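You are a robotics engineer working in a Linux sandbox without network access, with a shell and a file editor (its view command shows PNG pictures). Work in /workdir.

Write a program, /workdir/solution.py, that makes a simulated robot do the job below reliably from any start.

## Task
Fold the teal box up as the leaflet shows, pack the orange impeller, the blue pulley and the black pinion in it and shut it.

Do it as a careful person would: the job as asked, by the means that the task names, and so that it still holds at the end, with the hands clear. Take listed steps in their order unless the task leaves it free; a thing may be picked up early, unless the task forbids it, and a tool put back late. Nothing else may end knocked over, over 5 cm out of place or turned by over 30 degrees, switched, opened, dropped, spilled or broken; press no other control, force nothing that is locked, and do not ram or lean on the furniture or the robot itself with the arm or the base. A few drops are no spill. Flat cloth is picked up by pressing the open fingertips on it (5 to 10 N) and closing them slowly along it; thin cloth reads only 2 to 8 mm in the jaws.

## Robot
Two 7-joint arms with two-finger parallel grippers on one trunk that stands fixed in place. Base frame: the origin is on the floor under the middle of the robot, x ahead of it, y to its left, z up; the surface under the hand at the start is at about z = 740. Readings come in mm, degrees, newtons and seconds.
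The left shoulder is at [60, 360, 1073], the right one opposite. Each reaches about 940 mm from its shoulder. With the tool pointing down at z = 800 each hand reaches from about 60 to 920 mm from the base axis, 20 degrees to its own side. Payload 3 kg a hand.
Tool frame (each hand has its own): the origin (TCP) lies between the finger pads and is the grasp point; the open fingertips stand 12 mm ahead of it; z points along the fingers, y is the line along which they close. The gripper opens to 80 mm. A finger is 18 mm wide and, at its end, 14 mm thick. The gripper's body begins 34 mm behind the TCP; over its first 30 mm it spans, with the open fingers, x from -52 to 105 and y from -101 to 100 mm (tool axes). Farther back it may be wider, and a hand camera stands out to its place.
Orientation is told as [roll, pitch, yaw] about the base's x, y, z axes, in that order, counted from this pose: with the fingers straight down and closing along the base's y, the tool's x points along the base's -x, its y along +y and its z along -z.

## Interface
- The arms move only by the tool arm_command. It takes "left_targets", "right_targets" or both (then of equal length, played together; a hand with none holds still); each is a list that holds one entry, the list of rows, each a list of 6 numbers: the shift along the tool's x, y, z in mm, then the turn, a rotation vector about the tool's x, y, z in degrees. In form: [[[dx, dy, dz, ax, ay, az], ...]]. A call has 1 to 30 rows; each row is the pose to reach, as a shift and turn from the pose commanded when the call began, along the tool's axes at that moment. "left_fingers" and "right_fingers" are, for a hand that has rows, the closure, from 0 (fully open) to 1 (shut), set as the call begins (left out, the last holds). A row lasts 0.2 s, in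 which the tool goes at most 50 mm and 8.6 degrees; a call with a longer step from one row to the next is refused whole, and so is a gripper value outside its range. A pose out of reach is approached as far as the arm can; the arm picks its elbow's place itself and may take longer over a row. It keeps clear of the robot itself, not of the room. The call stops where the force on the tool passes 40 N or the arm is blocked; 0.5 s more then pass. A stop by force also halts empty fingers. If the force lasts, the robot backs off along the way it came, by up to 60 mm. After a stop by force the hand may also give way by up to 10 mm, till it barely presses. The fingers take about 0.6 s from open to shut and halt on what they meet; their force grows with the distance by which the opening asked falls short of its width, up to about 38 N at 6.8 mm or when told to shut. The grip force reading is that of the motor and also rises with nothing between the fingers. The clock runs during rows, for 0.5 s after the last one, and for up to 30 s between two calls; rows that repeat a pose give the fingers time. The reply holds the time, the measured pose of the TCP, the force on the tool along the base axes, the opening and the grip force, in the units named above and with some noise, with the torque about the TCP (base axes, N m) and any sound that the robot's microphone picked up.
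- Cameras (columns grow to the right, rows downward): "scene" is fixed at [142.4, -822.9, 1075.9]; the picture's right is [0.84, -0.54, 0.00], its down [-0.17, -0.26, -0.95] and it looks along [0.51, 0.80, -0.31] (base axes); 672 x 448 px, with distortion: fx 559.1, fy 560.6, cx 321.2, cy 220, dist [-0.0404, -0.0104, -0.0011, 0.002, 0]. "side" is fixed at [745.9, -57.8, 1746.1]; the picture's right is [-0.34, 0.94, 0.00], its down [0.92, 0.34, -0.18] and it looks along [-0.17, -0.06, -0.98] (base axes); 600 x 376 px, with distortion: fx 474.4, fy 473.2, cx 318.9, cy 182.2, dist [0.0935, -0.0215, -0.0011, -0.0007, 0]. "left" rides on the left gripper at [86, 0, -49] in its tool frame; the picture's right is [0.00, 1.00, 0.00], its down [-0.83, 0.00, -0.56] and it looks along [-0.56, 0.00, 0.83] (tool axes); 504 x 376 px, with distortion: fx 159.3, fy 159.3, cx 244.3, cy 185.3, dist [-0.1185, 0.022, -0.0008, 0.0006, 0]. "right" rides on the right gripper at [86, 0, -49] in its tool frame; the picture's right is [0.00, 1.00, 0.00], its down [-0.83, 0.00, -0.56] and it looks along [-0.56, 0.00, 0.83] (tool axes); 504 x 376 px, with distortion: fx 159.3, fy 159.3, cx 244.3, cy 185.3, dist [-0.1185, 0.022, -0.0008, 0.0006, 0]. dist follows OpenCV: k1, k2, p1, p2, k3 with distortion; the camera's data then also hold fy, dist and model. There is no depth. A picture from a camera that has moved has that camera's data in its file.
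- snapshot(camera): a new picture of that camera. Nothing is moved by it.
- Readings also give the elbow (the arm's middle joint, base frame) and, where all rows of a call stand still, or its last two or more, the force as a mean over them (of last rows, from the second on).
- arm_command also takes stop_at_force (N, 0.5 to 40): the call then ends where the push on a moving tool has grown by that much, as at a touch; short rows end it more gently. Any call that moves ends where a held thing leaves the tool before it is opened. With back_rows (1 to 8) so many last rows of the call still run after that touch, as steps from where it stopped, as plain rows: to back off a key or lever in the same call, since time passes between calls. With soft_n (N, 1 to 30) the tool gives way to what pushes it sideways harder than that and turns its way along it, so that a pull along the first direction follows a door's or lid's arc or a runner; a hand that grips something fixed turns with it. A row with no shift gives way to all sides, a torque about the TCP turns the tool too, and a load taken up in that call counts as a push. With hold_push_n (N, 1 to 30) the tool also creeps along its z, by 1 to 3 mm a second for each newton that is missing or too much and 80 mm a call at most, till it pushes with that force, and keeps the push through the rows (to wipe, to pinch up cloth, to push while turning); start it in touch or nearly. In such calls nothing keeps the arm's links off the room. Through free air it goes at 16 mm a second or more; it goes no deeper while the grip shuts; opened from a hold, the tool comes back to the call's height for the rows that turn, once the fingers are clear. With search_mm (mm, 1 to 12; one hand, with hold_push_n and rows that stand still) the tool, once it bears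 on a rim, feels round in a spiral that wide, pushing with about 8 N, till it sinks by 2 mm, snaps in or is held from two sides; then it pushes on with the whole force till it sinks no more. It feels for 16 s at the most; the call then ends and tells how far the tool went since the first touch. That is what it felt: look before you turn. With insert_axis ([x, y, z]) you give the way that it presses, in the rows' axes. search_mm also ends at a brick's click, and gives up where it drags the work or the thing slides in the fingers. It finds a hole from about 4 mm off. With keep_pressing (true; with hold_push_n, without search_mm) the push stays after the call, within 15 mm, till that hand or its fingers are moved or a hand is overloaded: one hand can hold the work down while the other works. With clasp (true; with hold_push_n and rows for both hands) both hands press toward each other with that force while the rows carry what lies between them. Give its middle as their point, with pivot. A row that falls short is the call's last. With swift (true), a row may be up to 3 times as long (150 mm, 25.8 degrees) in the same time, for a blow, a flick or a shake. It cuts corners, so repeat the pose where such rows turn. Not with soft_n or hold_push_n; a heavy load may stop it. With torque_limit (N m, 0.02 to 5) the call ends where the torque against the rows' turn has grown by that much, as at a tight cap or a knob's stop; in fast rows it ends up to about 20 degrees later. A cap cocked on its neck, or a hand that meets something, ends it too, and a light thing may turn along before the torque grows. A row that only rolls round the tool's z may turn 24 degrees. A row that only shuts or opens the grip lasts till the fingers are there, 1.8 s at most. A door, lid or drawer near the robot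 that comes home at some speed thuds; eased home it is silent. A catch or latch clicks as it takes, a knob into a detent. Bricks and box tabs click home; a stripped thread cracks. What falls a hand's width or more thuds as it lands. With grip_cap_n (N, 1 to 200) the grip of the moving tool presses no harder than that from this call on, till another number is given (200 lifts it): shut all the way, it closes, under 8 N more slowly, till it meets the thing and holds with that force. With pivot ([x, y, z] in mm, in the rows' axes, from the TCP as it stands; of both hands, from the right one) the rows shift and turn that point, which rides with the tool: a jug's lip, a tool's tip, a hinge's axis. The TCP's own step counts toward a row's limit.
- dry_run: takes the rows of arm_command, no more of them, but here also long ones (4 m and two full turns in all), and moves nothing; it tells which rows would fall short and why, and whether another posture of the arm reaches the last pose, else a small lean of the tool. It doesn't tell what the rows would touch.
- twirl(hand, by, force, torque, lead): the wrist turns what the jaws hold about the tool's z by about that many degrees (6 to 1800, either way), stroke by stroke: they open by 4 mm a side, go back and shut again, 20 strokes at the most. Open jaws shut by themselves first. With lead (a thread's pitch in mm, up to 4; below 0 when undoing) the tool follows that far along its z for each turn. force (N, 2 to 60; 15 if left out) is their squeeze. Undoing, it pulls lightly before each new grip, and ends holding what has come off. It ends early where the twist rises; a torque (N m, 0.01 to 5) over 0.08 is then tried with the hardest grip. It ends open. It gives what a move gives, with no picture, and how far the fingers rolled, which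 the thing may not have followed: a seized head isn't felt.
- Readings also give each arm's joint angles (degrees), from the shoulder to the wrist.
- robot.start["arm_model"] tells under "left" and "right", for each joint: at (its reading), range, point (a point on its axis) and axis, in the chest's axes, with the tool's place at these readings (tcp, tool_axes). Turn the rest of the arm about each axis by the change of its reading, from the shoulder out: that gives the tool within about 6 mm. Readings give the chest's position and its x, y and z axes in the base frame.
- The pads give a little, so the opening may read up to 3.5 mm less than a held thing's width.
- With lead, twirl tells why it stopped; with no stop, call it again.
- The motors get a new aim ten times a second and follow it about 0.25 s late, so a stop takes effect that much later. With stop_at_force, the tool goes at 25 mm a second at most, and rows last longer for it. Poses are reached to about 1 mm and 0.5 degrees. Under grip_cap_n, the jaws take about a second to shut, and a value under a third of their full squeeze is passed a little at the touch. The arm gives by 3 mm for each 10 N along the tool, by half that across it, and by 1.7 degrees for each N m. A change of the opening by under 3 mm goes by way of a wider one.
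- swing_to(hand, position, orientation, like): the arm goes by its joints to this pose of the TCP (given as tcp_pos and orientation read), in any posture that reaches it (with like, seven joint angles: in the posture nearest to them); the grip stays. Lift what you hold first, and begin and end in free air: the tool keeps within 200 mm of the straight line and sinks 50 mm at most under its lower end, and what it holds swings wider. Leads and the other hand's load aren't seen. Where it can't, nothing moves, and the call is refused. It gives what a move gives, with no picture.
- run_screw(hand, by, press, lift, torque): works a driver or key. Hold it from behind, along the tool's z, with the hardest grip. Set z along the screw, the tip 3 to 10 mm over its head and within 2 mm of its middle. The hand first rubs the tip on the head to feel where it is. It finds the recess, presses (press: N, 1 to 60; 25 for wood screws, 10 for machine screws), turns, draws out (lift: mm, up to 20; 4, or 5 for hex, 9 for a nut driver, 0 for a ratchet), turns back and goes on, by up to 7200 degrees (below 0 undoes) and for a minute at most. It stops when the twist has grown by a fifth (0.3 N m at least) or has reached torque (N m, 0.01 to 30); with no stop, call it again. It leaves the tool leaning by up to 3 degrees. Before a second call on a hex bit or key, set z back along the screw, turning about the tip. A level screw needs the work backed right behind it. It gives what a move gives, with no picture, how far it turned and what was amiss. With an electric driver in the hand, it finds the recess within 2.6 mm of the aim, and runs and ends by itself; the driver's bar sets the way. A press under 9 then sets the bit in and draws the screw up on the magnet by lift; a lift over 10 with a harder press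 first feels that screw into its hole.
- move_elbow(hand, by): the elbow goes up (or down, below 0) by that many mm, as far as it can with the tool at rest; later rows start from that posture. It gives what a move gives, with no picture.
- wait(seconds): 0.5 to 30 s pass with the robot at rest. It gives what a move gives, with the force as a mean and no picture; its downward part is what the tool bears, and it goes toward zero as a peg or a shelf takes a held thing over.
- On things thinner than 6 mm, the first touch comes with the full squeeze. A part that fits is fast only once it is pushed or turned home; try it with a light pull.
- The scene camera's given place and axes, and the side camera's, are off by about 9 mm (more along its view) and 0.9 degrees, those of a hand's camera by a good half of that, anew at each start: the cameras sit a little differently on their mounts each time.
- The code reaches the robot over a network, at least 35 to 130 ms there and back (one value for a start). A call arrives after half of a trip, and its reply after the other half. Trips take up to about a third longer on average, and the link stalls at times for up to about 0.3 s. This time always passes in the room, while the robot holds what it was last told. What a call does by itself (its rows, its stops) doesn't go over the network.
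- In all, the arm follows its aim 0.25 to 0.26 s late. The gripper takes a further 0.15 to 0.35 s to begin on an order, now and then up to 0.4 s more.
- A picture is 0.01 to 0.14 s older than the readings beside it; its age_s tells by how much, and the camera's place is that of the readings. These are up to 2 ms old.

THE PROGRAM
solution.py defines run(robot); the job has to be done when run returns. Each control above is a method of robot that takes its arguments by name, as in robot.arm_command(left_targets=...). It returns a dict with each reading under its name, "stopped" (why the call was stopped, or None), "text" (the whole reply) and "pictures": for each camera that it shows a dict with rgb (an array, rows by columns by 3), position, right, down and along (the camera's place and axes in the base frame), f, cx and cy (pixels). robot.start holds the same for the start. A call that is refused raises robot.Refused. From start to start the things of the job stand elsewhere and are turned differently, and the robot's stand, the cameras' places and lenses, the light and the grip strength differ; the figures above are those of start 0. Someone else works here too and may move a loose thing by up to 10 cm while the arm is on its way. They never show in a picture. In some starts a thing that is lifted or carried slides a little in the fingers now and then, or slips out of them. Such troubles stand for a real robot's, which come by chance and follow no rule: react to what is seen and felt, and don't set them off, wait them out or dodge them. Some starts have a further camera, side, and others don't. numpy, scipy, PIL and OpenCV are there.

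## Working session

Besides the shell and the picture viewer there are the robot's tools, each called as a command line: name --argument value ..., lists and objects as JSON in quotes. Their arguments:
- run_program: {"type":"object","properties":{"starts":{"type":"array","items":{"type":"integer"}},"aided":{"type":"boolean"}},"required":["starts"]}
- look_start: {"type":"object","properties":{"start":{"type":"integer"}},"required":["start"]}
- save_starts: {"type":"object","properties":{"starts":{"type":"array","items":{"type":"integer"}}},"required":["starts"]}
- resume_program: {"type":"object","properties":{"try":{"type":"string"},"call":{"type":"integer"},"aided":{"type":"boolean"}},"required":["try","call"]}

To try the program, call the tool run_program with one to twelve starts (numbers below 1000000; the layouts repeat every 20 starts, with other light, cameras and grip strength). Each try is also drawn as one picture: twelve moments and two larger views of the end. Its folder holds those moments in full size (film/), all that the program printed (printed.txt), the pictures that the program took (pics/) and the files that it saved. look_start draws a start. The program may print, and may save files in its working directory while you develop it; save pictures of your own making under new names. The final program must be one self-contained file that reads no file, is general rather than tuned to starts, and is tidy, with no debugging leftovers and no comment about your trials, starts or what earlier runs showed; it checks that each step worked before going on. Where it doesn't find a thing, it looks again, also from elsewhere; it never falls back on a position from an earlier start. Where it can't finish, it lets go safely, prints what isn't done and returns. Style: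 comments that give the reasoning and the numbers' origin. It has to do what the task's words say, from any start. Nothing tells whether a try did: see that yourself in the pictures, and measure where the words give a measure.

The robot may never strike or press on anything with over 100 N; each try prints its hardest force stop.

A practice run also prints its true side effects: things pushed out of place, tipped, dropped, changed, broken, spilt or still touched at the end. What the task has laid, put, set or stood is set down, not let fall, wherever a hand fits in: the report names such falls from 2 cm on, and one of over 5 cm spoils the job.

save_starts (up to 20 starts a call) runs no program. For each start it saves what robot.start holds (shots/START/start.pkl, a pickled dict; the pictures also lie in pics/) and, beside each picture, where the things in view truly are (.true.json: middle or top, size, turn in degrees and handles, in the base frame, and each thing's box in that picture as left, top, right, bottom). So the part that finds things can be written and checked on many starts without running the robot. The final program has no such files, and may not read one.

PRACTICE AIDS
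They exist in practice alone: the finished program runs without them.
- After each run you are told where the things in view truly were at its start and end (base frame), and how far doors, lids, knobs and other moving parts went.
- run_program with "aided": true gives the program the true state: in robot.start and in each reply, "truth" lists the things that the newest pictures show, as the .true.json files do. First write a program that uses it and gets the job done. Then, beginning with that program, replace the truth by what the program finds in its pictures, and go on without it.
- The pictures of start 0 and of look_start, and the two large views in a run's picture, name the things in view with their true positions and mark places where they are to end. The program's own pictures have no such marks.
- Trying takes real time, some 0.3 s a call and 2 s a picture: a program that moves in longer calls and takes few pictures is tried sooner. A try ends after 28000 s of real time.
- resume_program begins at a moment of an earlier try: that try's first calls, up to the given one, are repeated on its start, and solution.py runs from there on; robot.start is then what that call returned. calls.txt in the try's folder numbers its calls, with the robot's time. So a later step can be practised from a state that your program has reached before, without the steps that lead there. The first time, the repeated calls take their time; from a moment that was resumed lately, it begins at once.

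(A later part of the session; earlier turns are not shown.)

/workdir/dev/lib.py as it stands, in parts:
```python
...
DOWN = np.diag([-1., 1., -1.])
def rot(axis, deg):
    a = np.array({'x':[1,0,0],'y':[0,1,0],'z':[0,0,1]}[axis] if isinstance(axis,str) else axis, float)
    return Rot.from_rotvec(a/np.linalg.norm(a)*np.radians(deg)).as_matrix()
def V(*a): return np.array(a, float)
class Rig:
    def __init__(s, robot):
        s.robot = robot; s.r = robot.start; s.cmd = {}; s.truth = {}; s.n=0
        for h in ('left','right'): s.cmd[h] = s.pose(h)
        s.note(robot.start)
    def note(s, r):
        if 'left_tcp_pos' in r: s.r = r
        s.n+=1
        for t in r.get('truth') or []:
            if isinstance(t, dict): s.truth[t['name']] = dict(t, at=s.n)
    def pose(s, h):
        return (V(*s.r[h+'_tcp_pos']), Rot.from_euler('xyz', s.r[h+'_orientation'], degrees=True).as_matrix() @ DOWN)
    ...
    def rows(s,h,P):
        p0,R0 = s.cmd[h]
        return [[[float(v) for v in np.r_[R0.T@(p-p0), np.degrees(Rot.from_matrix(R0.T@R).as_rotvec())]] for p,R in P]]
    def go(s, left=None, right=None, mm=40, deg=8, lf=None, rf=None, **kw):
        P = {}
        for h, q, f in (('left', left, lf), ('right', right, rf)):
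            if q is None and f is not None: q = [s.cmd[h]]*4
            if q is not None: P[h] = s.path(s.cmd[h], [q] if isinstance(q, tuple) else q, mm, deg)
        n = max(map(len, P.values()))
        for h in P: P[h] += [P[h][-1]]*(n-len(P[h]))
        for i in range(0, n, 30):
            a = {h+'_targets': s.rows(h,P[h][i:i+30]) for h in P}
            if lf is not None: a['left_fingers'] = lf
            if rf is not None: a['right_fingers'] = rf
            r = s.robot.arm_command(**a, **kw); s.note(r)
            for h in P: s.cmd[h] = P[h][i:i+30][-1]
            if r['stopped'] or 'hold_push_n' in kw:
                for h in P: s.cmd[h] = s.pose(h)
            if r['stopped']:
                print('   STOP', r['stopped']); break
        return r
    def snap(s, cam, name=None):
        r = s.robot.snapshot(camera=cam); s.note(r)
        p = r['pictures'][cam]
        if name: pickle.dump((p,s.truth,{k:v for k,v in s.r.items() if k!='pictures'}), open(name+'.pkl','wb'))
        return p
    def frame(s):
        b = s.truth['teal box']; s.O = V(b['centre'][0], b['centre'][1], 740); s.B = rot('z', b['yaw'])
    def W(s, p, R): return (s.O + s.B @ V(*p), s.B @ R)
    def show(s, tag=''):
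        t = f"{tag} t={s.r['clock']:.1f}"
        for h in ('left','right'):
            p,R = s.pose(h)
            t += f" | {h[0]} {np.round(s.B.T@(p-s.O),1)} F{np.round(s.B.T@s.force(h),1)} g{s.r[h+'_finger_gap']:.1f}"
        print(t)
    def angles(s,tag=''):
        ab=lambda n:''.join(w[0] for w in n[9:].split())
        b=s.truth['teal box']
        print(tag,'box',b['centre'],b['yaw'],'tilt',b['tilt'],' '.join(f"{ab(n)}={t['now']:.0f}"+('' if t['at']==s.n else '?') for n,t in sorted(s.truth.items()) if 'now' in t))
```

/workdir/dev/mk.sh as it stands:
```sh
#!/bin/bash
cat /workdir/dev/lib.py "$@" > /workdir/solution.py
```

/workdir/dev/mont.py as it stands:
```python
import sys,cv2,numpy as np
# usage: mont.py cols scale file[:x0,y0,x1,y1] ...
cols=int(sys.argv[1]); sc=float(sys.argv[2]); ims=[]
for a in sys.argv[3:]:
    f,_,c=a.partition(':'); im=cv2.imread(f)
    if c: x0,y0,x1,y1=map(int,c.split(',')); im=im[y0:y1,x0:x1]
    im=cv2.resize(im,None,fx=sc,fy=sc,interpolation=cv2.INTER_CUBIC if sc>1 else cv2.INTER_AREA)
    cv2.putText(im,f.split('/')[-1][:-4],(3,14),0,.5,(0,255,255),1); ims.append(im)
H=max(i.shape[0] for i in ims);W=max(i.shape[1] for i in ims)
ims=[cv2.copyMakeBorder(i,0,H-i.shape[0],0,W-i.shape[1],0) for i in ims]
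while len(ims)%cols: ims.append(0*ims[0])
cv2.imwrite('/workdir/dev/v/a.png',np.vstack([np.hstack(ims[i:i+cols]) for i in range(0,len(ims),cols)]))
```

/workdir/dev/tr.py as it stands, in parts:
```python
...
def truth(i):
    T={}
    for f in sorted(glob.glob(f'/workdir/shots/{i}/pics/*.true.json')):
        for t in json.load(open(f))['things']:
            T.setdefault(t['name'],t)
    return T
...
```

```bash
cd /workdir; head -22 runs/003_start2/printed.txt | cut -c1-170
```

```text
   STOP stopped in row 5 (left hand): the force on the tool changed by as much as was asked; the commanded pose now lies on the row's line, as far along as the tool got
 t=6.3 | l [  -0.4 -126.    17.7] F[ 0.  -0.1  0.8] g0.0 | r [150.6  50.7  81.7] F[-0.1 -0.4 -0.6] g0.0
 t=7.9 | l [  -0.2 -126.    17.3] F[ 1.3 -3.5 17.2] g0.0 | r [150.9  50.8  81.9] F[ 0.1  0.  -0.2] g0.0
   STOP stopped in row 9 (right hand): the force on the tool changed by as much as was asked; the commanded pose now lies on the row's line, as far along as the tool got
 t=11.6 | l [  -0.2 -126.    17.3] F[-1.4 -2.5 16.3] g0.0 | r [147.1  51.   12.5] F[-0.5  0.8  0.3] g0.0
 t=12.4 | l [  -0.2 -126.    17.3] F[-1.1 -2.1 15. ] g0.0 | r [146.3  49.8  12.7] F[0.5 0.5 0. ] g0.0
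   STOP stopped in row 6 (right hand): the force on the tool changed by as much as was asked; the commanded pose now lies on the row's line, as far along as the tool got
 t=14.2 | l [  -0.2 -126.    17.3] F[-0.8 -2.1 16. ] g0.0 | r [142.3  50.1  12.6] F[-0.7 -0.8 -0.9] g0.0
5 t=15.7 | l [  -0.2 -126.    17.3] F[-1.1 -1.6 14.7] g0.0 | r [141.5  49.9  16.5] F[ 0.7  0.2 -0.1] g0.0
 box [580.0, -121.0, 742.0] 170.0 tilt 0 bw=-0 fw=-0 iw=0 lbe=-0? lfe=0 llw=0? ls=0 l=0 rbe=-0 rfe=0 rlw=-0 rs=0 wt=0
10 t=16.9 | l [  -0.2 -126.    17.3] F[-1.1 -1.2 15.9] g0.0 | r [141.   49.9  20. ] F[-0.4 -0.4  0.3] g0.0
 box [580.0, -121.0, 742.0] 170.0 tilt 0 bw=-0 fw=-0 iw=0 lbe=-0? lfe=0 llw=0? ls=0 l=0 rbe=-0 rfe=0 rlw=-0 rs=0 wt=0
20 t=18.3 | l [  -0.2 -126.    17.3] F[-2.  -1.9 15.2] g0.0 | r [139.   49.4  26.9] F[0.3 0.2 0.4] g0.0
 box [580.0, -121.0, 742.0] 170.0 tilt 0 bw=-0 fw=-0 iw=0 lbe=-0? lfe=0 llw=0? ls=0 l=0 rbe=-0 rfe=0 rlw=-0 rs=0 wt=0
30 t=19.7 | l [  -0.2 -125.9   17.3] F[-1.3 -2.3 15.4] g0.0 | r [135.6  49.5  33.5] F[ 0.1  0.1 -0.3] g0.0
 box [580.0, -121.0, 742.0] 170.0 tilt 0 bw=-0 fw=-0 iw=0 lbe=-0? lfe=0 llw=0? ls=0 l=0 rbe=-0 rfe=0 rlw=-0 rs=0 wt=0
45 t=21.3 | l [  -0.2 -125.9   17.3] F[-0.2 -2.2 16.5] g0.0 | r [127.5  49.5  42.1] F[ 0.7  0.4 -0.9] g0.0
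 box [580.0, -121.0, 742.0] 170.0 tilt 0 bw=-0 fw=-0 iw=0 lbe=-0? lfe=0 llw=0? ls=0 l=0 rbe=-0 rfe=0 rlw=-0 rs=0 wt=0
60 t=23.1 | l [  -0.2 -125.9   17.3] F[-1.6 -1.3 16.5] g0.0 | r [116.9  49.6  48.8] F[-0.2  0.1  0.3] g0.0
 box [580.0, -121.0, 742.0] 170.0 tilt 0 bw=-0 fw=-0 iw=0 lbe=-0? lfe=0 llw=0? ls=0 l=0 rbe=-0 rfe=0 rlw=-0 rs=0 wt=0
75 t=24.9 | l [  -0.2 -125.9   17.3] F[-2.2 -1.3 16. ] g0.0 | r [105.4  50.   53. ] F[0.5 0.2 0.8] g0.0
 box [580.0, -121.0, 742.0] 170.0 tilt 0 bw=-0 fw=-0 iw=0 lbe=-0? lfe=0 llw=0? ls=0 l=0 rbe=-0 rfe=0 rlw=-0 rs=0 wt=0
```

```bash
cd /workdir; cat >> dev/lib.py <<'E'
np.set_printoptions(suppress=True)
_log=None
def print(*a):
    global _log
    if _log is None: _log=open('log.txt','w')
    _log.write(' '.join(map(str,a))+'\n'); _log.flush()
E
python3 - <<'E'
s=open('/workdir/dev/lib.py').read()
s=s.replace("print('   STOP', r['stopped'])","print('   STOP', r['stopped'][:70])")
s=s.replace("""for n,t in sorted(s.truth.items()) if 'now' in t))""","""for n,t in sorted(s.truth.items()) if 'now' in t and abs(t['now'])>1))""")
open('/workdir/dev/lib.py','w').write(s)
E
cat > dev/e2.py <<'E'
def run(robot):
    g = Rig(robot); g.frame()
    T = rot('z',180)@DOWN     # tool x (camera) toward box +X
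    RL = rot('y',-20)@T
    g.go(left=g.W((0,-125,80),RL), right=g.W((150,50,80),rot('y',15)@T), lf=1, rf=1)
    g.go(left=g.W((0,-125,25),RL))
    g.go(left=g.W((0,-125,5),RL),stop_at_force=3,mm=3)
    g.go(left=[g.cmd['left']]*5,hold_push_n=15,keep_pressing=True)
    g.go(right=g.W((146,50,25),T)); g.snap('scene')
    for d in (1,2,3,4):
        g.go(right=g.W((146,50,25),T))
        g.go(right=g.W((146,50,13),T),mm=5)
        g.go(right=[g.W((142.3-d,50,13),T)]*5,mm=1); g.show(d)
        for th in (5,10,20):
            a=np.radians(th); r=51.5-d+.3
            g.go(right=[g.W((81.5+r*np.cos(a)+1.5*np.sin(a)+9,50,13+r*np.sin(a)),T)]*4,mm=2); g.show(th); g.angles()
        if g.truth['teal box right side']['now']>10: break
    for th in (30,45,60,75,90):
        a=np.radians(th); r=51.5-d*.5
        g.go(right=[g.W((81.5+r*np.cos(a)+1.5*np.sin(a)+9,50,13.2+r*np.sin(a)*0.8),T)]*3,mm=4); g.show(th); g.angles()
    g.snap('scene')
    g.go(right=g.W((150,50,54),T)); g.angles('rel')
    g.note(robot.wait(seconds=5)); g.angles('5s')
    g.snap('scene')
    for th in (110,130,150):
        a=np.radians(th)
        g.go(right=g.W((150,50,44),T))
        g.go(right=g.W((90,50,50),T),mm=10)
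        P=[]
        for t in np.radians(np.arange(90,th+1,5)):
            r=40
            P.append(g.W((81.5+r*np.cos(t)+1.5*np.sin(t)+9,50,12+1.5+r*np.sin(t)-1.5*np.cos(t)),T))
        g.go(right=P+[P[-1]]*2); g.show(th); g.angles()
        g.go(right=P[::-1]+[g.W((150,50,54),T)]); g.angles('rel')
        g.note(robot.wait(seconds=5)); g.angles('5s')
    g.note(robot.wait(seconds=30)); g.angles('30s')
    g.snap('scene')
E
dev/mk.sh dev/e2.py
cat > dev/log.sh <<'E'
#!/bin/bash
d=$(ls -d /workdir/runs/* | tail -1); cat $d/log.txt | cut -c1-200; tail -5 $d/printed.txt 2>/dev/null| cut -c1-300
E
chmod +x dev/log.sh
```

```text
(no output)
```

run_program --starts '[2]' --aided true

```text
start 2: the program ran to its end; ended at 137 s after 56 calls; force stops 0; side effects: flat box front is still touched; flat box roll is still touched; picture: runs/004_start2/film.png
truly, at the start (base frame, mm): teal box middle [580.0, -120.0, 742.0], turned 170.0 degrees; orange impeller middle [476.0, 163.0, 752.0], turned 87.0 degrees; teal box inside top [580.0, -122.0, 743.0], turned 170.0 degrees; blue pulley middle [633.0, 243.0, 753.0], turned -96.0 degrees; black pinion middle [599.0, 138.0, 753.0], turned -170.0 degrees; teal box back wall middle [561.0, -231.0, 742.0], turned to -0.1 degrees (shut 90.0, open 0.0); teal box left back ear middle [667.0, -249.0, 742.0], turned to -0.0 degrees (shut 90.0, open 0.0); teal box left side middle [686.0, -138.0, 742.0], turned to -0.0 degrees (shut 90.0, open 0.0); box leaflet middle [835.0, -209.0, 873.0], turned -92.0 degrees; teal box right back ear middle [456.0, -212.0, 742.0], turned to -0.0 degrees (shut 90.0, open 0.0); teal box lid middle [543.0, -336.0, 741.0], turned to 0.1 degrees (shut 90.0, open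 0.0); teal box left lid wing middle [638.0, -356.0, 741.0], turned to 0.0 degrees (shut 90.0, open 0.0); teal box right side middle [474.0, -102.0, 742.0], turned to -0.0 degrees (shut 90.0, open 0.0); teal box right lid wing middle [447.0, -323.0, 741.0], turned to 0.0 degrees (shut 90.0, open 0.0); teal box front wall middle [599.0, -10.0, 742.0], turned to 0.0 degrees (shut 90.0, open 0.0); teal box left front ear middle [705.0, -28.0, 742.0], turned to 0.0 degrees (shut 90.0, open 0.0)
truly, at the end (base frame, mm): teal box middle [581.0, -121.0, 742.0], turned 170.0 degrees; orange impeller middle [476.0, 163.0, 752.0], turned 87.0 degrees; teal box inside top [581.0, -123.0, 743.0], turned 170.0 degrees; blue pulley middle [633.0, 243.0, 753.0], turned -96.0 degrees; black pinion middle [599.0, 138.0, 753.0], turned -170.0 degrees; teal box front wall middle [599.0, -10.0, 741.0], turned to -0.0 degrees (shut 90.0, open 0.0); teal box wall top middle [604.0, 18.0, 741.0], turned to 0.6 degrees (shut 90.0, open 0.0); teal box inner wall middle [609.0, 46.0, 742.0], turned to 0.0 degrees (shut 90.0, open 0.0); teal box right side middle [475.0, -103.0, 742.0], turned to 1.1 degrees (shut 90.0, open 0.0); teal box right back ear middle [457.0, -213.0, 742.0], turned to -0.0 degrees (shut 90.0, open 0.0); teal box right front ear middle [494.0, 8.0, 742.0], turned to 0.3 degrees (shut 90.0, open 0.0); teal box left front ear middle [705.0, -28.0, 742.0], turned to 0.5 degrees (shut 90.0, open 0.0); teal box left side middle [687.0, -139.0, 742.0], turned to 0.0 degrees (shut 90.0, open 0.0); teal box back wall middle [562.0, -232.0, 742.0], turned to -0.1 degrees (shut 90.0, open 0.0); teal box right lid wing middle [449.0, -324.0, 741.0], turned to -0.0 degrees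 (shut 90.0, open 0.0); teal box lid middle [545.0, -337.0, 741.0], turned to 0.1 degrees (shut 90.0, open 0.0)
truly, parts that move: teal box back wall turns from 90 (shut) to 0 (open) degrees: -0.1 at the start, -0.2 to -0 on the way, -0.1 at the end; teal box left back ear turns from 90 (shut) to 0 (open) degrees: -0 at the start, -0 to -0 on the way, -0 at the end; teal box left side turns from 90 (shut) to 0 (open) degrees: -0 at the start, -0 to -0 on the way, 0 at the end; teal box right back ear turns from 90 (shut) to 0 (open) degrees: -0 at the start, -0 to -0 on the way, -0 at the end; teal box lid turns from 90 (shut) to 0 (open) degrees: 0.1 at the start, 0 to 0.1 on the way, 0.1 at the end; teal box left lid wing turns from 90 (shut) to 0 (open) degrees: 0 at the start, 0 to 0 on the way, 0 at the end; teal box right side turns from 90 (shut) to 0 (open) degrees: -0 at the start, -0 to 1.2 on the way, 1.1 at the end; teal box right lid wing turns from 90 (shut) to 0 (open) degrees: 0 at the start, 0 to 0 on the way, -0 at the end
```

```bash
cd /workdir; dev/log.sh
```

```text
   STOP stopped in row 4 (left hand): the force on the tool changed by as much
1 t=11.9 | l [   0.4 -125.3   17.3] F[ 1.7 -1.7 17.2] g0.0 | r [142.2  50.8  14.1] F[-0.7 -0.8 -0.9] g0.0
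5 t=13.7 | l [   0.4 -125.3   17.3] F[ 2.1 -2.  15.9] g0.0 | r [143.2  50.7  18.3] F[ 0.6 -0.1 -0.4] g0.0
 box [580.0, -120.0, 742.0] 170.0 tilt 0 
10 t=15.5 | l [   0.4 -125.3   17.3] F[ 1.3 -1.4 16. ] g0.0 | r [141.9  50.2  22.8] F[-0.4  1.   0.3] g0.0
 box [580.0, -120.0, 742.0] 170.0 tilt 0 
20 t=17.7 | l [   0.4 -125.3   17.3] F[ 1.7 -0.5 17. ] g0.0 | r [140.7  50.8  31.1] F[-0.2  0.1  0.6] g0.0
 box [580.0, -120.0, 742.0] 170.0 tilt 0 
2 t=22.3 | l [   0.4 -125.3   17.3] F[ 1.  -1.6 17.3] g0.0 | r [141.6  51.1  14.5] F[-0.7  0.1 -0.8] g0.0
5 t=24.1 | l [   0.4 -125.3   17.3] F[ 1.  -1.8 17.1] g0.0 | r [141.4  50.7  18.8] F[-0.2  0.5  0.9] g0.0
 box [580.0, -120.0, 742.0] 170.0 tilt 0 
10 t=25.9 | l [   0.3 -125.4   17.3] F[ 1.6 -0.6 17.5] g0.0 | r [141.1  50.1  22.5] F[ 0.8 -0.5  1.2] g0.0
 box [580.0, -120.0, 742.0] 170.0 tilt 0 
20 t=28.1 | l [   0.3 -125.4   17.3] F[ 1.6 -1.3 15.6] g0.0 | r [138.9  50.8  30.7] F[-0.1 -0.9 -0.4] g0.0
 box [580.0, -120.0, 742.0] 170.0 tilt 0 
3 t=33.0 | l [   0.3 -125.4   17.3] F[ 1.4 -1.9 16.2] g0.0 | r [140.7  50.6  14.6] F[2.6 0.7 0.4] g0.0
5 t=34.8 | l [   0.3 -125.4   17.3] F[ 0.9 -0.9 16.9] g0.0 | r [140.4  50.7  18.7] F[0.1 0.4 0.1] g0.0
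 box [580.0, -120.0, 742.0] 170.0 tilt 0 
10 t=36.6 | l [   0.3 -125.3   17.3] F[ 0.3 -1.4 16.4] g0.0 | r [140.   50.8  22.8] F[ 0.2 -0.9 -0.2] g0.0
 box [580.0, -120.0, 742.0] 170.0 tilt 0 
20 t=38.8 | l [   0.3 -125.3   17.3] F[ 1.5 -1.2 16.9] g0.0 | r [138.5  50.6  31.3] F[-0.3  1.2 -0.4] g0.0
 box [580.0, -120.0, 742.0] 170.0 tilt 0 
4 t=43.8 | l [   0.3 -125.3   17.3] F[ 1.2 -1.2 16.4] g0.0 | r [140.5  50.3  13.9] F[ 3.2 -0.4  0.7] g0.0
5 t=45.6 | l [   0.1 -125.1   17.3] F[-0.6 -0.7 16. ] g0.0 | r [138.6  50.6  19.1] F[ 0.1 -0.1 -0.1] g0.0
 box [581.0, -121.0, 742.0] 170.0 tilt 0 rs=1
10 t=47.4 | l [   0.1 -125.1   17.3] F[ 0.8 -1.2 15.8] g0.0 | r [139.1  50.1  22.3] F[-0.9  0.4 -0.8] g0.0
 box [581.0, -121.0, 742.0] 170.0 tilt 0 rs=1
20 t=49.6 | l [   0.1 -125.1   17.3] F[ 0.4  0.5 16.6] g0.0 | r [137.7  50.8  30.3] F[-0.1  0.6 -0.7] g0.0
 box [581.0, -121.0, 742.0] 170.0 tilt 0 rs=1
30 t=51.0 | l [   0.1 -125.1   17.3] F[ 0.8 -1.1 16.7] g0.0 | r [135.7  50.7  33.7] F[ 0.  -0.8 -0.8] g0.0
 box [581.0, -121.0, 742.0] 170.0 tilt 0 rs=1
45 t=52.6 | l [   0.1 -125.1   17.3] F[ 1.2 -0.6 17.5] g0.0 | r [127.6  50.3  42.3] F[ 0.5 -0.5  0.7] g0.0
 box [581.0, -121.0, 742.0] 170.0 tilt 0 rs=1
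60 t=54.2 | l [   0.1 -125.1   17.3] F[ 0.7 -0.6 15.1] g0.0 | r [117.6  50.2  48.6] F[-0.4  0.3 -0.1] g0.0
 box [581.0, -121.0, 742.0] 170.0 tilt 0 rs=1
75 t=56.0 | l [   0.1 -125.1   17.3] F[ 0.4  0.3 15.8] g0.0 | r [106.2  50.9  53.1] F[ 0.3  1.1 -0.2] g0.0
 box [581.0, -121.0, 742.0] 170.0 tilt 0 rs=1
90 t=57.8 | l [   0.1 -125.1   17.3] F[ 0.8 -0.3 17. ] g0.0 | r [93.1 50.3 53.5] F[ 0.  -0.1 -0.3] g0.0
 box [581.0, -121.0, 742.0] 170.0 tilt 0 rs=1
rel box [581.0, -121.0, 742.0] 170.0 tilt 0 rs=1
5s box [581.0, -121.0, 742.0] 170.0 tilt 0 rs=1
110 t=69.5 | l [   0.1 -125.1   17.3] F[-0.4 -0.7 16.1] g0.0 | r [79.3 50.4 52.9] F[ 0.4 -0.  -0.8] g0.0
 box [581.0, -121.0, 742.0] 170.0 tilt 0 rs=1
rel box [581.0, -121.0, 742.0] 170.0 tilt 0 rs=1
5s box [581.0, -121.0, 742.0] 170.0 tilt 0 rs=1
130 t=82.7 | l [   0.  -125.1   17.3] F[ 0.2 -0.4 16.3] g0.0 | r [66.7 49.9 46.2] F[-0.3 -0.5 -0.4] g0.0
 box [581.0, -121.0, 742.0] 170.0 tilt 0 rs=1
rel box [581.0, -121.0, 742.0] 170.0 tilt 0 rs=1
5s box [581.0, -121.0, 742.0] 170.0 tilt 0 rs=1
150 t=97.5 | l [   0.  -125.1   17.3] F[ 0.9 -0.5 16.9] g0.0 | r [57.5 50.1 35.7] F[ 0.4 -0.2 -0.6] g0.0
 box [581.0, -121.0, 742.0] 170.0 tilt 0 rs=1
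rel box [581.0, -121.0, 742.0] 170.0 tilt 0 rs=1
5s box [581.0, -121.0, 742.0] 170.0 tilt 0 rs=1
30s box [581.0, -121.0, 742.0] 170.0 tilt 0 rs=1
```

```bash
cd /workdir; cat > dev/e2.py <<'E'
def run(robot):
    g = Rig(robot); g.frame()
    T = rot('z',180)@DOWN     # tool x (camera) toward box +X
    RL = rot('y',-20)@T
    Q = rot('y',3)@rot('z',90)@T   # camera toward +Y
    g.go(left=g.W((0,-115,80),RL), right=g.W((100,30,80),Q), lf=0, rf=0)
    g.go(left=g.W((0,-115,25),RL))
    g.go(left=g.W((0,-115,5),RL),stop_at_force=3,mm=3)
    g.go(left=[g.cmd['left']]*5,hold_push_n=25,keep_pressing=True); g.snap('scene')
    tip=Q@V(0,40,12.3)
    if tip[0]<0: tip=Q@V(0,-40,12.3)
    print(tip)
    def P(x,z): return g.W(V(x,30,z)-tip,Q)
    for d in (1,2,3):
        g.go(right=P(138,12))
        g.go(right=P(138,-3),stop_at_force=3,mm=2); g.show('table')
        g.go(right=P(138,0),mm=5); g.show()
        g.go(right=[P(133-d,0)]*5,mm=1); g.show(d)
        for th in (3,6,10,20):
            a=np.radians(th); r=51.5-d
            g.go(right=[P(81.5+r*np.cos(a)+1.5*np.sin(a),r*np.sin(a))]*4,mm=1); g.show(th); g.angles()
        if g.truth['teal box right side']['now']>10: break
    else: return
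    for th in (30,45,60,75,90):
        a=np.radians(th); r=51.5-d*.5
        g.go(right=[P(81.5+r*np.cos(a)+1.5*np.sin(a),r*np.sin(a)*0.8)]*3,mm=4); g.show(th); g.angles()
    g.snap('scene')
    g.go(right=P(135,40)); g.angles('rel')
    g.note(robot.wait(seconds=5)); g.angles('5s')
    g.snap('scene')
    for th in (110,130,150):
        a=np.radians(th)
        g.go(right=P(83,41),mm=10)
        L=[]
        for t in np.radians(np.arange(90,th+1,5)):
            r=40
            L.append(P(81.5+r*np.cos(t)+1.5*np.sin(t),1.5+r*np.sin(t)-1.5*np.cos(t)))
        g.go(right=L+[L[-1]]*2); g.show(th); g.angles()
        g.go(right=L[::-1]+[P(135,40)]); g.angles('rel')
        g.note(robot.wait(seconds=5)); g.angles('5s')
    g.note(robot.wait(seconds=30)); g.angles('30s')
    g.snap('scene')
E
sed -i 's/^    def show(s, tag=.*/    def show(s, tag="", hs=("right",)):/; s/^        for h in (.left.,.right.):\n            p,R/XX/' dev/lib.py
python3 - <<'E'
s=open('/workdir/dev/lib.py').read()
s=s.replace("""        for h in ('left','right'):
            p,R = s.pose(h)
            t +=""","""        for h in hs:
            p,R = s.pose(h)
            t +=""")
open('/workdir/dev/lib.py','w').write(s)
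E
dev/mk.sh dev/e2.py
```

```text
(no output)
```

run_program --starts '[2]' --aided true

```text
start 2: the program ran to its end; ended at 53 s after 29 calls; force stops 0; side effects: flat box is still touched; flat box inner is still touched; picture: runs/005_start2/film.png
truly, at the start (base frame, mm): teal box middle [580.0, -120.0, 742.0], turned 170.0 degrees; orange impeller middle [476.0, 163.0, 752.0], turned 87.0 degrees; teal box inside top [580.0, -122.0, 743.0], turned 170.0 degrees; blue pulley middle [633.0, 243.0, 753.0], turned -96.0 degrees; black pinion middle [599.0, 138.0, 753.0], turned -170.0 degrees; teal box back wall middle [561.0, -231.0, 742.0], turned to -0.1 degrees (shut 90.0, open 0.0); teal box left back ear middle [667.0, -249.0, 742.0], turned to -0.0 degrees (shut 90.0, open 0.0); teal box left side middle [686.0, -138.0, 742.0], turned to -0.0 degrees (shut 90.0, open 0.0); box leaflet middle [835.0, -209.0, 873.0], turned -92.0 degrees; teal box right back ear middle [456.0, -212.0, 742.0], turned to -0.0 degrees (shut 90.0, open 0.0); teal box lid middle [543.0, -336.0, 741.0], turned to 0.1 degrees (shut 90.0, open 0.0); teal box left lid wing middle [638.0, -356.0, 741.0], turned to 0.0 degrees (shut 90.0, open 0.0); teal box right side middle [474.0, -102.0, 742.0], turned to -0.0 degrees (shut 90.0, open 0.0); teal box right lid wing middle [447.0, -323.0, 741.0], turned to 0.0 degrees (shut 90.0, open 0.0); teal box front wall middle [599.0, -10.0, 742.0], turned to 0.0 degrees (shut 90.0, open 0.0); teal box left front ear middle [705.0, -28.0, 742.0], turned to 0.0 degrees (shut 90.0, open 0.0)
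truly, at the end (base frame, mm): teal box middle [582.0, -121.0, 741.0], turned 171.0 degrees; orange impeller middle [476.0, 163.0, 752.0], turned 87.0 degrees; teal box inside top [581.0, -123.0, 743.0], turned 171.0 degrees; blue pulley middle [633.0, 243.0, 753.0], turned -96.0 degrees; black pinion middle [599.0, 138.0, 753.0], turned -170.0 degrees; teal box front wall middle [600.0, -11.0, 741.0], turned to -0.0 degrees (shut 90.0, open 0.0); teal box wall top middle [604.0, 18.0, 741.0], turned to -0.2 degrees (shut 90.0, open 0.0); teal box right side middle [476.0, -104.0, 741.0], turned to 0.0 degrees (shut 90.0, open 0.0); teal box inner wall middle [609.0, 46.0, 741.0], turned to 0.2 degrees (shut 90.0, open 0.0); teal box right back ear middle [458.0, -214.0, 742.0], turned to 0.0 degrees (shut 90.0, open 0.0); teal box right front ear middle [494.0, 7.0, 742.0], turned to 0.1 degrees (shut 90.0, open 0.0); teal box left front ear middle [705.0, -28.0, 742.0], turned to 0.8 degrees (shut 90.0, open 0.0); teal box back wall middle [564.0, -232.0, 741.0], turned to -0.0 degrees (shut 90.0, open 0.0); teal box left side middle [687.0, -139.0, 741.0], turned to 0.0 degrees (shut 90.0, open 0.0); teal box right lid wing middle [450.0, -325.0, 742.0], turned to -0.0 degrees (shut 90.0, open 0.0); teal box lid middle [546.0, -338.0, 741.0], turned to 0.0 degrees (shut 90.0, open 0.0)
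truly, parts that move: teal box back wall turns from 90 (shut) to 0 (open) degrees: -0.1 at the start, -0.1 to -0 on the way, -0 at the end; teal box left back ear turns from 90 (shut) to 0 (open) degrees: -0 at the start, -0 to -0 on the way, -0 at the end; teal box left side turns from 90 (shut) to 0 (open) degrees: -0 at the start, -0 to -0 on the way, 0 at the end; teal box right back ear turns from 90 (shut) to 0 (open) degrees: -0 at the start, -0 to -0 on the way, 0 at the end; teal box lid turns from 90 (shut) to 0 (open) degrees: 0.1 at the start, 0 to 0.1 on the way, 0 at the end; teal box left lid wing turns from 90 (shut) to 0 (open) degrees: 0 at the start, 0 to 0 on the way, 0 at the end; teal box right side turns from 90 (shut) to 0 (open) degrees: -0 at the start, -0 to 7.2 on the way, 0 at the end; teal box right lid wing turns from 90 (shut) to 0 (open) degrees: 0 at the start, 0 to 0 on the way, -0 at the end
```

```bash
cd /workdir; dev/log.sh
```

```text
   STOP stopped in row 5 (left hand): the force on the tool changed by as much
[ 39.30144913  -0.         -14.37658153]
   STOP stopped in row 8 (right hand): the force on the tool changed by as muc
table t=10.3 | r [99.9 29.9 15.4] F[ 0.8 -0.3 -0.2] g80.0
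 t=11.1 | r [98.3 29.3 15.3] F[ 1.4 -1.5  2. ] g80.0
1 t=13.7 | r [92.6 29.9 14.7] F[ 1.9 -0.8  3.3] g80.0
3 t=15.5 | r [92.3 29.7 15.4] F[ 2.8  1.8 -0.6] g80.0
 box [580.0, -121.0, 741.0] 170.0 tilt 0 
6 t=17.3 | r [91.9 30.1 19.1] F[-0.2  0.3 -0.2] g80.0
 box [580.0, -121.0, 741.0] 170.0 tilt 0 rs=1
10 t=19.3 | r [91.6 29.5 22.1] F[ 0.1  0.1 -0.1] g80.0
 box [580.0, -121.0, 741.0] 170.0 tilt 0 rs=1
20 t=22.3 | r [89.  29.9 31. ] F[-0.6  0.7 -0.3] g80.0
 box [580.0, -121.0, 741.0] 170.0 tilt 0 rs=1
   STOP stopped in row 8 (right hand): the force on the tool changed by as muc
table t=25.3 | r [97.9 30.1 15.4] F[-0.9  0.   0.5] g80.0
 t=26.1 | r [98.3 29.8 15.1] F[-1.5 -0.5  2.7] g80.2
2 t=28.9 | r [92.7 29.8 14.7] F[2.4 0.3 2.8] g80.2
3 t=30.7 | r [92.4 29.5 16.3] F[ 2.7 -0.5 -1.4] g80.2
 box [580.0, -121.0, 741.0] 170.0 tilt 0 rs=2
6 t=32.5 | r [91.6 29.9 19.7] F[-0.1 -0.2 -0.4] g80.2
 box [580.0, -121.0, 741.0] 170.0 tilt 0 rs=1
10 t=34.5 | r [91.4 30.1 22.2] F[-0.9 -0.2 -0.3] g80.2
 box [580.0, -121.0, 741.0] 170.0 tilt 0 rs=1
20 t=37.5 | r [89.4 29.7 31.7] F[-0.4 -0.1  0.1] g80.2
 box [580.0, -121.0, 741.0] 170.0 tilt 0 rs=1
   STOP stopped in row 8 (right hand): the force on the tool changed by as muc
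table t=40.5 | r [99.3 29.8 15.3] F[1.1 0.6 0.7] g80.2
 t=41.3 | r [98.4 29.3 15.2] F[ 0.6 -1.   2.3] g80.2
3 t=44.3 | r [92.1 29.8 14.8] F[ 5.7 -0.3  4.3] g80.2
3 t=46.1 | r [91.8 30.2 15.3] F[ 4.1 -0.6  0.1] g80.2
 box [581.0, -121.0, 741.0] 170.0 tilt 0 rs=1
6 t=47.9 | r [91.3 30.4 17.9] F[ 4.9 -0.8 -2.1] g80.2
 box [581.0, -121.0, 741.0] 170.0 tilt 0 rs=4
10 t=49.9 | r [90.8 30.7 20.5] F[ 4.1  0.8 -1.7] g80.2
 box [581.0, -121.0, 742.0] 171.0 tilt 0 rs=7
20 t=52.9 | r [88.  29.5 30.7] F[ 0.1 -0.3  0.1] g80.2
 box [582.0, -121.0, 741.0] 171.0 tilt 0 
```

```bash
cd /workdir; cat > dev/e2.py <<'E'
def run(robot):
    g = Rig(robot); g.frame()
    T = rot('z',180)@DOWN     # tool x (camera) toward box +X
    RL = rot('x',15)@rot('z',-90)@T
    Q = rot('y',3)@rot('z',90)@T   # camera toward +Y
    Y=-15
    g.go(left=g.W((-45,-100,80),RL), right=g.W((100,30,80),Q), lf=0, rf=0)
    g.go(left=g.W((-45,-100,25),RL))
    g.go(left=g.W((-45,-100,5),RL),stop_at_force=3,mm=3)
    g.go(left=[g.cmd['left']]*5,hold_push_n=28,keep_pressing=True); g.snap('scene'); g.show('',['left'])
    tip=Q@V(0,40,12.3)
    if tip[0]<0: tip=Q@V(0,-40,12.3)
    def P(x,z): return g.W(V(x,Y,z)-tip,Q)
    ax=[float(v) for v in Q.T@V(-1,0,0)]
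    g.go(right=P(138,12))
    g.go(right=P(138,-3),stop_at_force=3,mm=2); g.show('table')
    g.go(right=P(138,0),mm=5); g.show()
    g.go(right=[P(132,0)]*2,mm=1); g.show()
    g.go(right=[g.cmd['right']]*8,hold_push_n=8,insert_axis=ax); g.show('push'); print(g.r['text'][-200:])
    p,R=g.cmd['right']
    g.go(right=[(p+V(0,0,k),R) for k in (1,2,3,4,6,8,10,12,14,16,18,20)],hold_push_n=8,insert_axis=ax); g.show('lift'); g.angles()
    if g.truth['teal box right side']['now']<10: return
    th0=g.truth['teal box right side']['now']
    for th in (30,45,60,75,90):
        if th<th0: continue
        a=np.radians(th); r=51.5
        g.go(right=[P(81.5+r*np.cos(a)+1.5*np.sin(a),r*np.sin(a)*0.7)]*6,mm=4); g.show(th); g.angles()
    g.snap('scene')
    g.go(right=P(135,35)); g.angles('rel')
    g.note(robot.wait(seconds=5)); g.angles('5s')
    g.snap('scene')
    for th in (110,130,150):
        a=np.radians(th)
        g.go(right=P(135,25),mm=10)
        g.go(right=P(100,30),mm=10)
        g.go(right=P(83,41),mm=10)
        L=[]
        for t in np.radians(np.arange(90,th+1,5)):
            r=40
            L.append(P(81.5+r*np.cos(t)+1.5*np.sin(t),1.5+r*np.sin(t)-1.5*np.cos(t)))
        g.go(right=L+[L[-1]]*6); g.show(th); g.angles()
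        g.go(right=L[::-1]+[P(135,40)]); g.angles('rel')
        g.note(robot.wait(seconds=5)); g.angles('5s')
    g.note(robot.wait(seconds=30)); g.angles('30s')
    g.snap('scene')
E
dev/mk.sh dev/e2.py
```

```text
(no output)
```

run_program --starts '[2]' --aided true

```text
start 2: the program ran to its end; ended at 18 s after 11 calls; force stops 0; side effects: flat box front is still touched; flat box left front ear is still touched; picture: runs/006_start2/film.png
truly, at the start (base frame, mm): teal box middle [580.0, -120.0, 742.0], turned 170.0 degrees; orange impeller middle [476.0, 163.0, 752.0], turned 87.0 degrees; teal box inside top [580.0, -122.0, 743.0], turned 170.0 degrees; blue pulley middle [633.0, 243.0, 753.0], turned -96.0 degrees; black pinion middle [599.0, 138.0, 753.0], turned -170.0 degrees; teal box back wall middle [561.0, -231.0, 742.0], turned to -0.1 degrees (shut 90.0, open 0.0); teal box left back ear middle [667.0, -249.0, 742.0], turned to -0.0 degrees (shut 90.0, open 0.0); teal box left side middle [686.0, -138.0, 742.0], turned to -0.0 degrees (shut 90.0, open 0.0); box leaflet middle [835.0, -209.0, 873.0], turned -92.0 degrees; teal box right back ear middle [456.0, -212.0, 742.0], turned to -0.0 degrees (shut 90.0, open 0.0); teal box lid middle [543.0, -336.0, 741.0], turned to 0.1 degrees (shut 90.0, open 0.0); teal box left lid wing middle [638.0, -356.0, 741.0], turned to 0.0 degrees (shut 90.0, open 0.0); teal box right side middle [474.0, -102.0, 742.0], turned to -0.0 degrees (shut 90.0, open 0.0); teal box right lid wing middle [447.0, -323.0, 741.0], turned to 0.0 degrees (shut 90.0, open 0.0); teal box front wall middle [599.0, -10.0, 742.0], turned to 0.0 degrees (shut 90.0, open 0.0); teal box left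 front ear middle [705.0, -28.0, 742.0], turned to 0.0 degrees (shut 90.0, open 0.0)
truly, at the end (base frame, mm): teal box middle [583.0, -123.0, 742.0], turned 170.0 degrees; orange impeller middle [476.0, 163.0, 752.0], turned 87.0 degrees; teal box inside top [582.0, -124.0, 743.0], turned 170.0 degrees; blue pulley middle [633.0, 243.0, 753.0], turned -96.0 degrees; black pinion middle [599.0, 138.0, 753.0], turned -170.0 degrees; teal box right side middle [477.0, -104.0, 742.0], turned to 0.0 degrees (shut 90.0, open 0.0); teal box front wall middle [602.0, -12.0, 741.0], turned to 0.0 degrees (shut 90.0, open 0.0); teal box wall top middle [607.0, 16.0, 741.0], turned to 0.1 degrees (shut 90.0, open 0.0); teal box left front ear middle [707.0, -30.0, 741.0], turned to 0.0 degrees (shut 90.0, open 0.0); teal box inner wall middle [612.0, 44.0, 742.0], turned to 0.0 degrees (shut 90.0, open 0.0); teal box right front ear middle [496.0, 6.0, 742.0], turned to 0.0 degrees (shut 90.0, open 0.0); teal box left side middle [688.0, -141.0, 742.0], turned to 0.0 degrees (shut 90.0, open 0.0); teal box right back ear middle [458.0, -215.0, 742.0], turned to -0.0 degrees (shut 90.0, open 0.0); teal box back wall middle [563.0, -233.0, 742.0], turned to -0.1 degrees (shut 90.0, open 0.0); teal box left back ear middle [669.0, -251.0, 742.0], turned to -0.0 degrees (shut 90.0, open 0.0); teal box right lid wing middle [449.0, -326.0, 742.0], turned to -0.0 degrees (shut 90.0, open 0.0)
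truly, parts that move: teal box back wall turns from 90 (shut) to 0 (open) degrees: -0.1 at the start, -0.1 to -0.1 on the way, -0.1 at the end; teal box left back ear turns from 90 (shut) to 0 (open) degrees: -0 at the start, -0 to -0 on the way, -0 at the end; teal box left side turns from 90 (shut) to 0 (open) degrees: -0 at the start, -0 to -0 on the way, 0 at the end; teal box right back ear turns from 90 (shut) to 0 (open) degrees: -0 at the start, -0 to -0 on the way, -0 at the end; teal box lid turns from 90 (shut) to 0 (open) degrees: 0.1 at the start, 0.1 to 0.1 on the way, 0.1 at the end; teal box left lid wing turns from 90 (shut) to 0 (open) degrees: 0 at the start, 0 to 0 on the way, 0 at the end; teal box right side turns from 90 (shut) to 0 (open) degrees: -0 at the start, -0 to -0 on the way, 0 at the end; teal box right lid wing turns from 90 (shut) to 0 (open) degrees: 0 at the start, 0 to 0 on the way, -0 at the end
```

```bash
cd /workdir; dev/log.sh
```

```text
   STOP stopped in row 5 (left hand): the force on the tool changed by as much
 t=7.4 | l [-47.5 -98.5  16.6] F[ 7.  -6.6 29.3] g79.8
   STOP stopped in row 8 (right hand): the force on the tool changed by as muc
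table t=10.9 | r [ 99.1 -15.   15.2] F[-1.  -0.1 -0.5] g80.0
 t=12.4 | r [ 98.6 -15.   14.8] F[1.4 0.2 4.8] g80.0
 t=15.1 | r [ 93.3 -15.9  14.6] F[4.7 0.9 4.6] g80.0
push t=17.2 | r [ 91.2 -15.4  14.4] F[5.6 1.3 6.1] g80.0
by 0.0 mm and 0.0 degrees)
right joints allow a turn about the tool's z of: [0.0, 0.0]
chest position: [-0.9, 0.2, 1073.0]
chest axes: [[1.0, 0.0, 0.0009], [0.0, 1.0, -0.0002], [-0.0009, 0.0002, 1.0]]
lift t=18.0 | r [ 91.1 -15.4  14.4] F[6.2 0.6 5.8] g80.0
 box [583.0, -123.0, 742.0] 170.0 tilt 0 
```

```bash
cd /workdir; cat runs/006_start2/calls.txt | tail -4; python3 dev/mont.py 1 1.5 runs/006_start2/film/$(ls runs/006_start2/film | tail -1)
```

```text
8 12.4 s arm_command
9 15.1 s arm_command
10 17.2 s arm_command
11 18.0 s arm_command
```

View /workdir/dev/v/a.png

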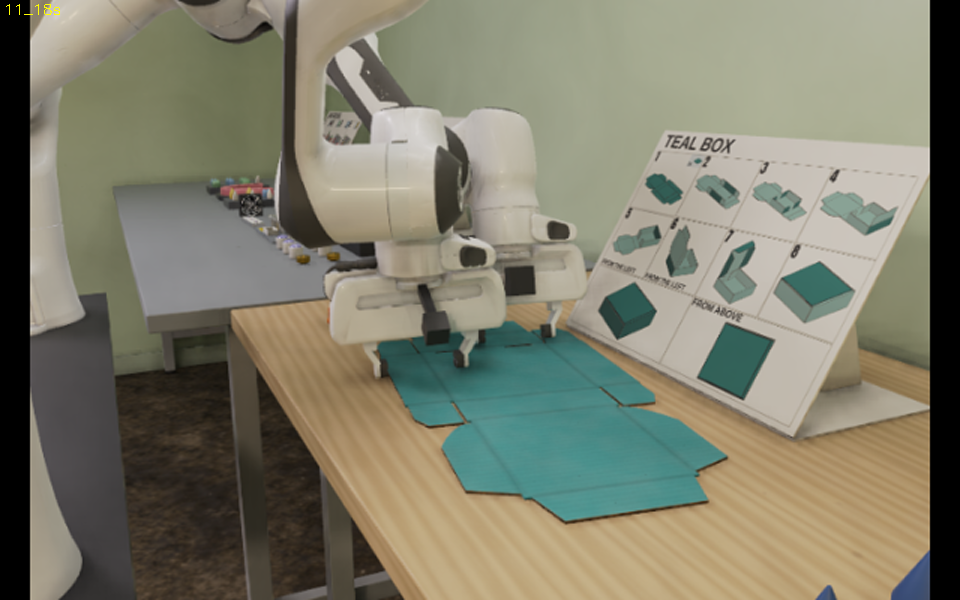

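```bash
cd /workdir; cat > dev/e3.py <<'E'
def run(robot):
    g = Rig(robot); g.note(robot.snapshot(camera='scene')); g.frame()
    p,R=g.cmd['right']
    print(robot.dry_run(right_targets=g.rows('right',[(p+V(0,0,5),R)]))['text'])
    ax=[float(v) for v in R.T@g.B@V(-1,0,0)]
    r=g.go(right=[(p+V(0,0,k),R) for k in (1,2,3,4,6,8,10,12,14,16,18,20)],hold_push_n=8,insert_axis=ax); print(r['text'])
    g.angles()
E
dev/mk.sh dev/e3.py
```

```text
(no output)
```

resume_program --try "runs/006_start2" --call 10 --aided true

```text
start 2: the program ran to its end; ended at 18 s after 3 calls; force stops 0; side effects: flat box front is still touched; flat box left front ear is still touched; picture: runs/007_start2/film.png
truly, at the start (base frame, mm): teal box middle [580.0, -120.0, 742.0], turned 170.0 degrees; orange impeller middle [476.0, 163.0, 752.0], turned 87.0 degrees; teal box inside top [580.0, -122.0, 743.0], turned 170.0 degrees; blue pulley middle [633.0, 243.0, 753.0], turned -96.0 degrees; black pinion middle [599.0, 138.0, 753.0], turned -170.0 degrees; teal box back wall middle [561.0, -231.0, 742.0], turned to -0.1 degrees (shut 90.0, open 0.0); teal box left back ear middle [667.0, -249.0, 742.0], turned to -0.0 degrees (shut 90.0, open 0.0); teal box left side middle [686.0, -138.0, 742.0], turned to -0.0 degrees (shut 90.0, open 0.0); box leaflet middle [835.0, -209.0, 873.0], turned -92.0 degrees; teal box right back ear middle [456.0, -212.0, 742.0], turned to -0.0 degrees (shut 90.0, open 0.0); teal box lid middle [543.0, -336.0, 741.0], turned to 0.1 degrees (shut 90.0, open 0.0); teal box left lid wing middle [638.0, -356.0, 741.0], turned to 0.0 degrees (shut 90.0, open 0.0); teal box right side middle [474.0, -102.0, 742.0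], turned to -0.0 degrees (shut 90.0, open 0.0); teal box right lid wing middle [447.0, -323.0, 741.0], turned to 0.0 degrees (shut 90.0, open 0.0); teal box front wall middle [599.0, -10.0, 742.0], turned to 0.0 degrees (shut 90.0, open 0.0); teal box left front ear middle [705.0, -28.0, 742.0], turned to 0.0 degrees (shut 90.0, open 0.0)
truly, at the end (base frame, mm): teal box middle [583.0, -123.0, 742.0], turned 170.0 degrees; orange impeller middle [476.0, 163.0, 752.0], turned 87.0 degrees; teal box inside top [582.0, -125.0, 743.0], turned 170.0 degrees; blue pulley middle [633.0, 243.0, 753.0], turned -96.0 degrees; black pinion middle [599.0, 138.0, 753.0], turned -170.0 degrees; teal box right side middle [477.0, -105.0, 742.0], turned to 0.0 degrees (shut 90.0, open 0.0); teal box front wall middle [602.0, -12.0, 741.0], turned to 0.0 degrees (shut 90.0, open 0.0); teal box wall top middle [607.0, 16.0, 741.0], turned to 0.1 degrees (shut 90.0, open 0.0); teal box left front ear middle [707.0, -30.0, 741.0], turned to 0.0 degrees (shut 90.0, open 0.0); teal box inner wall middle [612.0, 44.0, 742.0], turned to 0.0 degrees (shut 90.0, open 0.0); teal box right front ear middle [496.0, 6.0, 742.0], turned to 0.0 degrees (shut 90.0, open 0.0); teal box left side middle [688.0, -141.0, 742.0], turned to 0.0 degrees (shut 90.0, open 0.0); teal box right back ear middle [458.0, -215.0, 742.0], turned to -0.0 degrees (shut 90.0, open 0.0); teal box back wall middle [563.0, -233.0, 742.0], turned to -0.1 degrees (shut 90.0, open 0.0); teal box left back ear middle [669.0, -251.0, 742.0], turned to -0.0 degrees (shut 90.0, open 0.0); teal box right lid wing middle [449.0, -326.0, 742.0], turned to -0.0 degrees (shut 90.0, open 0.0)
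truly, parts that move: teal box back wall turns from 90 (shut) to 0 (open) degrees: -0.1 at the start, -0.1 to -0.1 on the way, -0.1 at the end; teal box left back ear turns from 90 (shut) to 0 (open) degrees: -0 at the start, -0 to -0 on the way, -0 at the end; teal box left side turns from 90 (shut) to 0 (open) degrees: -0 at the start, -0 to -0 on the way, 0 at the end; teal box right back ear turns from 90 (shut) to 0 (open) degrees: -0 at the start, -0 to -0 on the way, -0 at the end; teal box lid turns from 90 (shut) to 0 (open) degrees: 0.1 at the start, 0.1 to 0.1 on the way, 0.1 at the end; teal box left lid wing turns from 90 (shut) to 0 (open) degrees: 0 at the start, 0 to 0 on the way, 0 at the end; teal box right side turns from 90 (shut) to 0 (open) degrees: -0 at the start, -0 to -0 on the way, 0 at the end; teal box right lid wing turns from 90 (shut) to 0 (open) degrees: 0 at the start, 0 to 0 on the way, -0 at the end
```

```bash
cd /workdir; d=$(ls -d /workdir/runs/* | tail -1); grep -v -E "^(left|chest)" $d/log.txt
```

```text
right hand would fall short: row 1 (row 1: the arm would meet the other arm; short by 5.0 mm and 0.0 degrees; no clear posture reaches the last pose from here; it does with the tool turned by [-3.0, -15.0, 0.0] degrees about the base axes)
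clock: 18.2
right_tcp_pos: [492.9, -88.9, 754.5]
right_orientation: [-2.3, 0.0, 79.9]
right_wrist_force: [-5.1, -0.9, 5.8]
right_ft_torque: [0.08, 0.44, 0.04]
right_finger_gap: 80.0
right_grasp_force: 0.0
right_joint angles: [-0.1, 35.1, 26.7, 130.1, -46.9, 22.4, -13.5]
right_elbow: [302.8, -323.6, 1292.0]
right hand out of reach, approached as far as the arm can: row 1 (row 1: the arm would meet the robot's body; short by 1.0 mm and 0.0 degrees)
right joints allow a turn about the tool's z of: [0.0, 0.0]
 box [583.0, -123.0, 742.0] 170.0 tilt 0 
```

```bash
cd /workdir; python3 - <<'E'
s=open('dev/e2.py').read()
s=s.replace("RL = rot('x',15)@rot('z',-90)@T","RL = rot('y',-10)@T").replace("Y=-15","Y=45").replace("(-45,-100,","(-20,-135,")
open('dev/e2.py','w').write(s)
s=open('dev/lib.py').read()
s=s.replace("""            if r['stopped']:
""","""            for l in r['text'].split('\\n'):
                if 'reach' in l or 'short' in l: print('   !!',l[:200])
            if r['stopped']:
""")
open('dev/lib.py','w').write(s)
E
sed -i "s/; print(g.r\['text'\]\[-200:\])//" dev/e2.py; dev/mk.sh dev/e2.py
```

```text
(no output)
```

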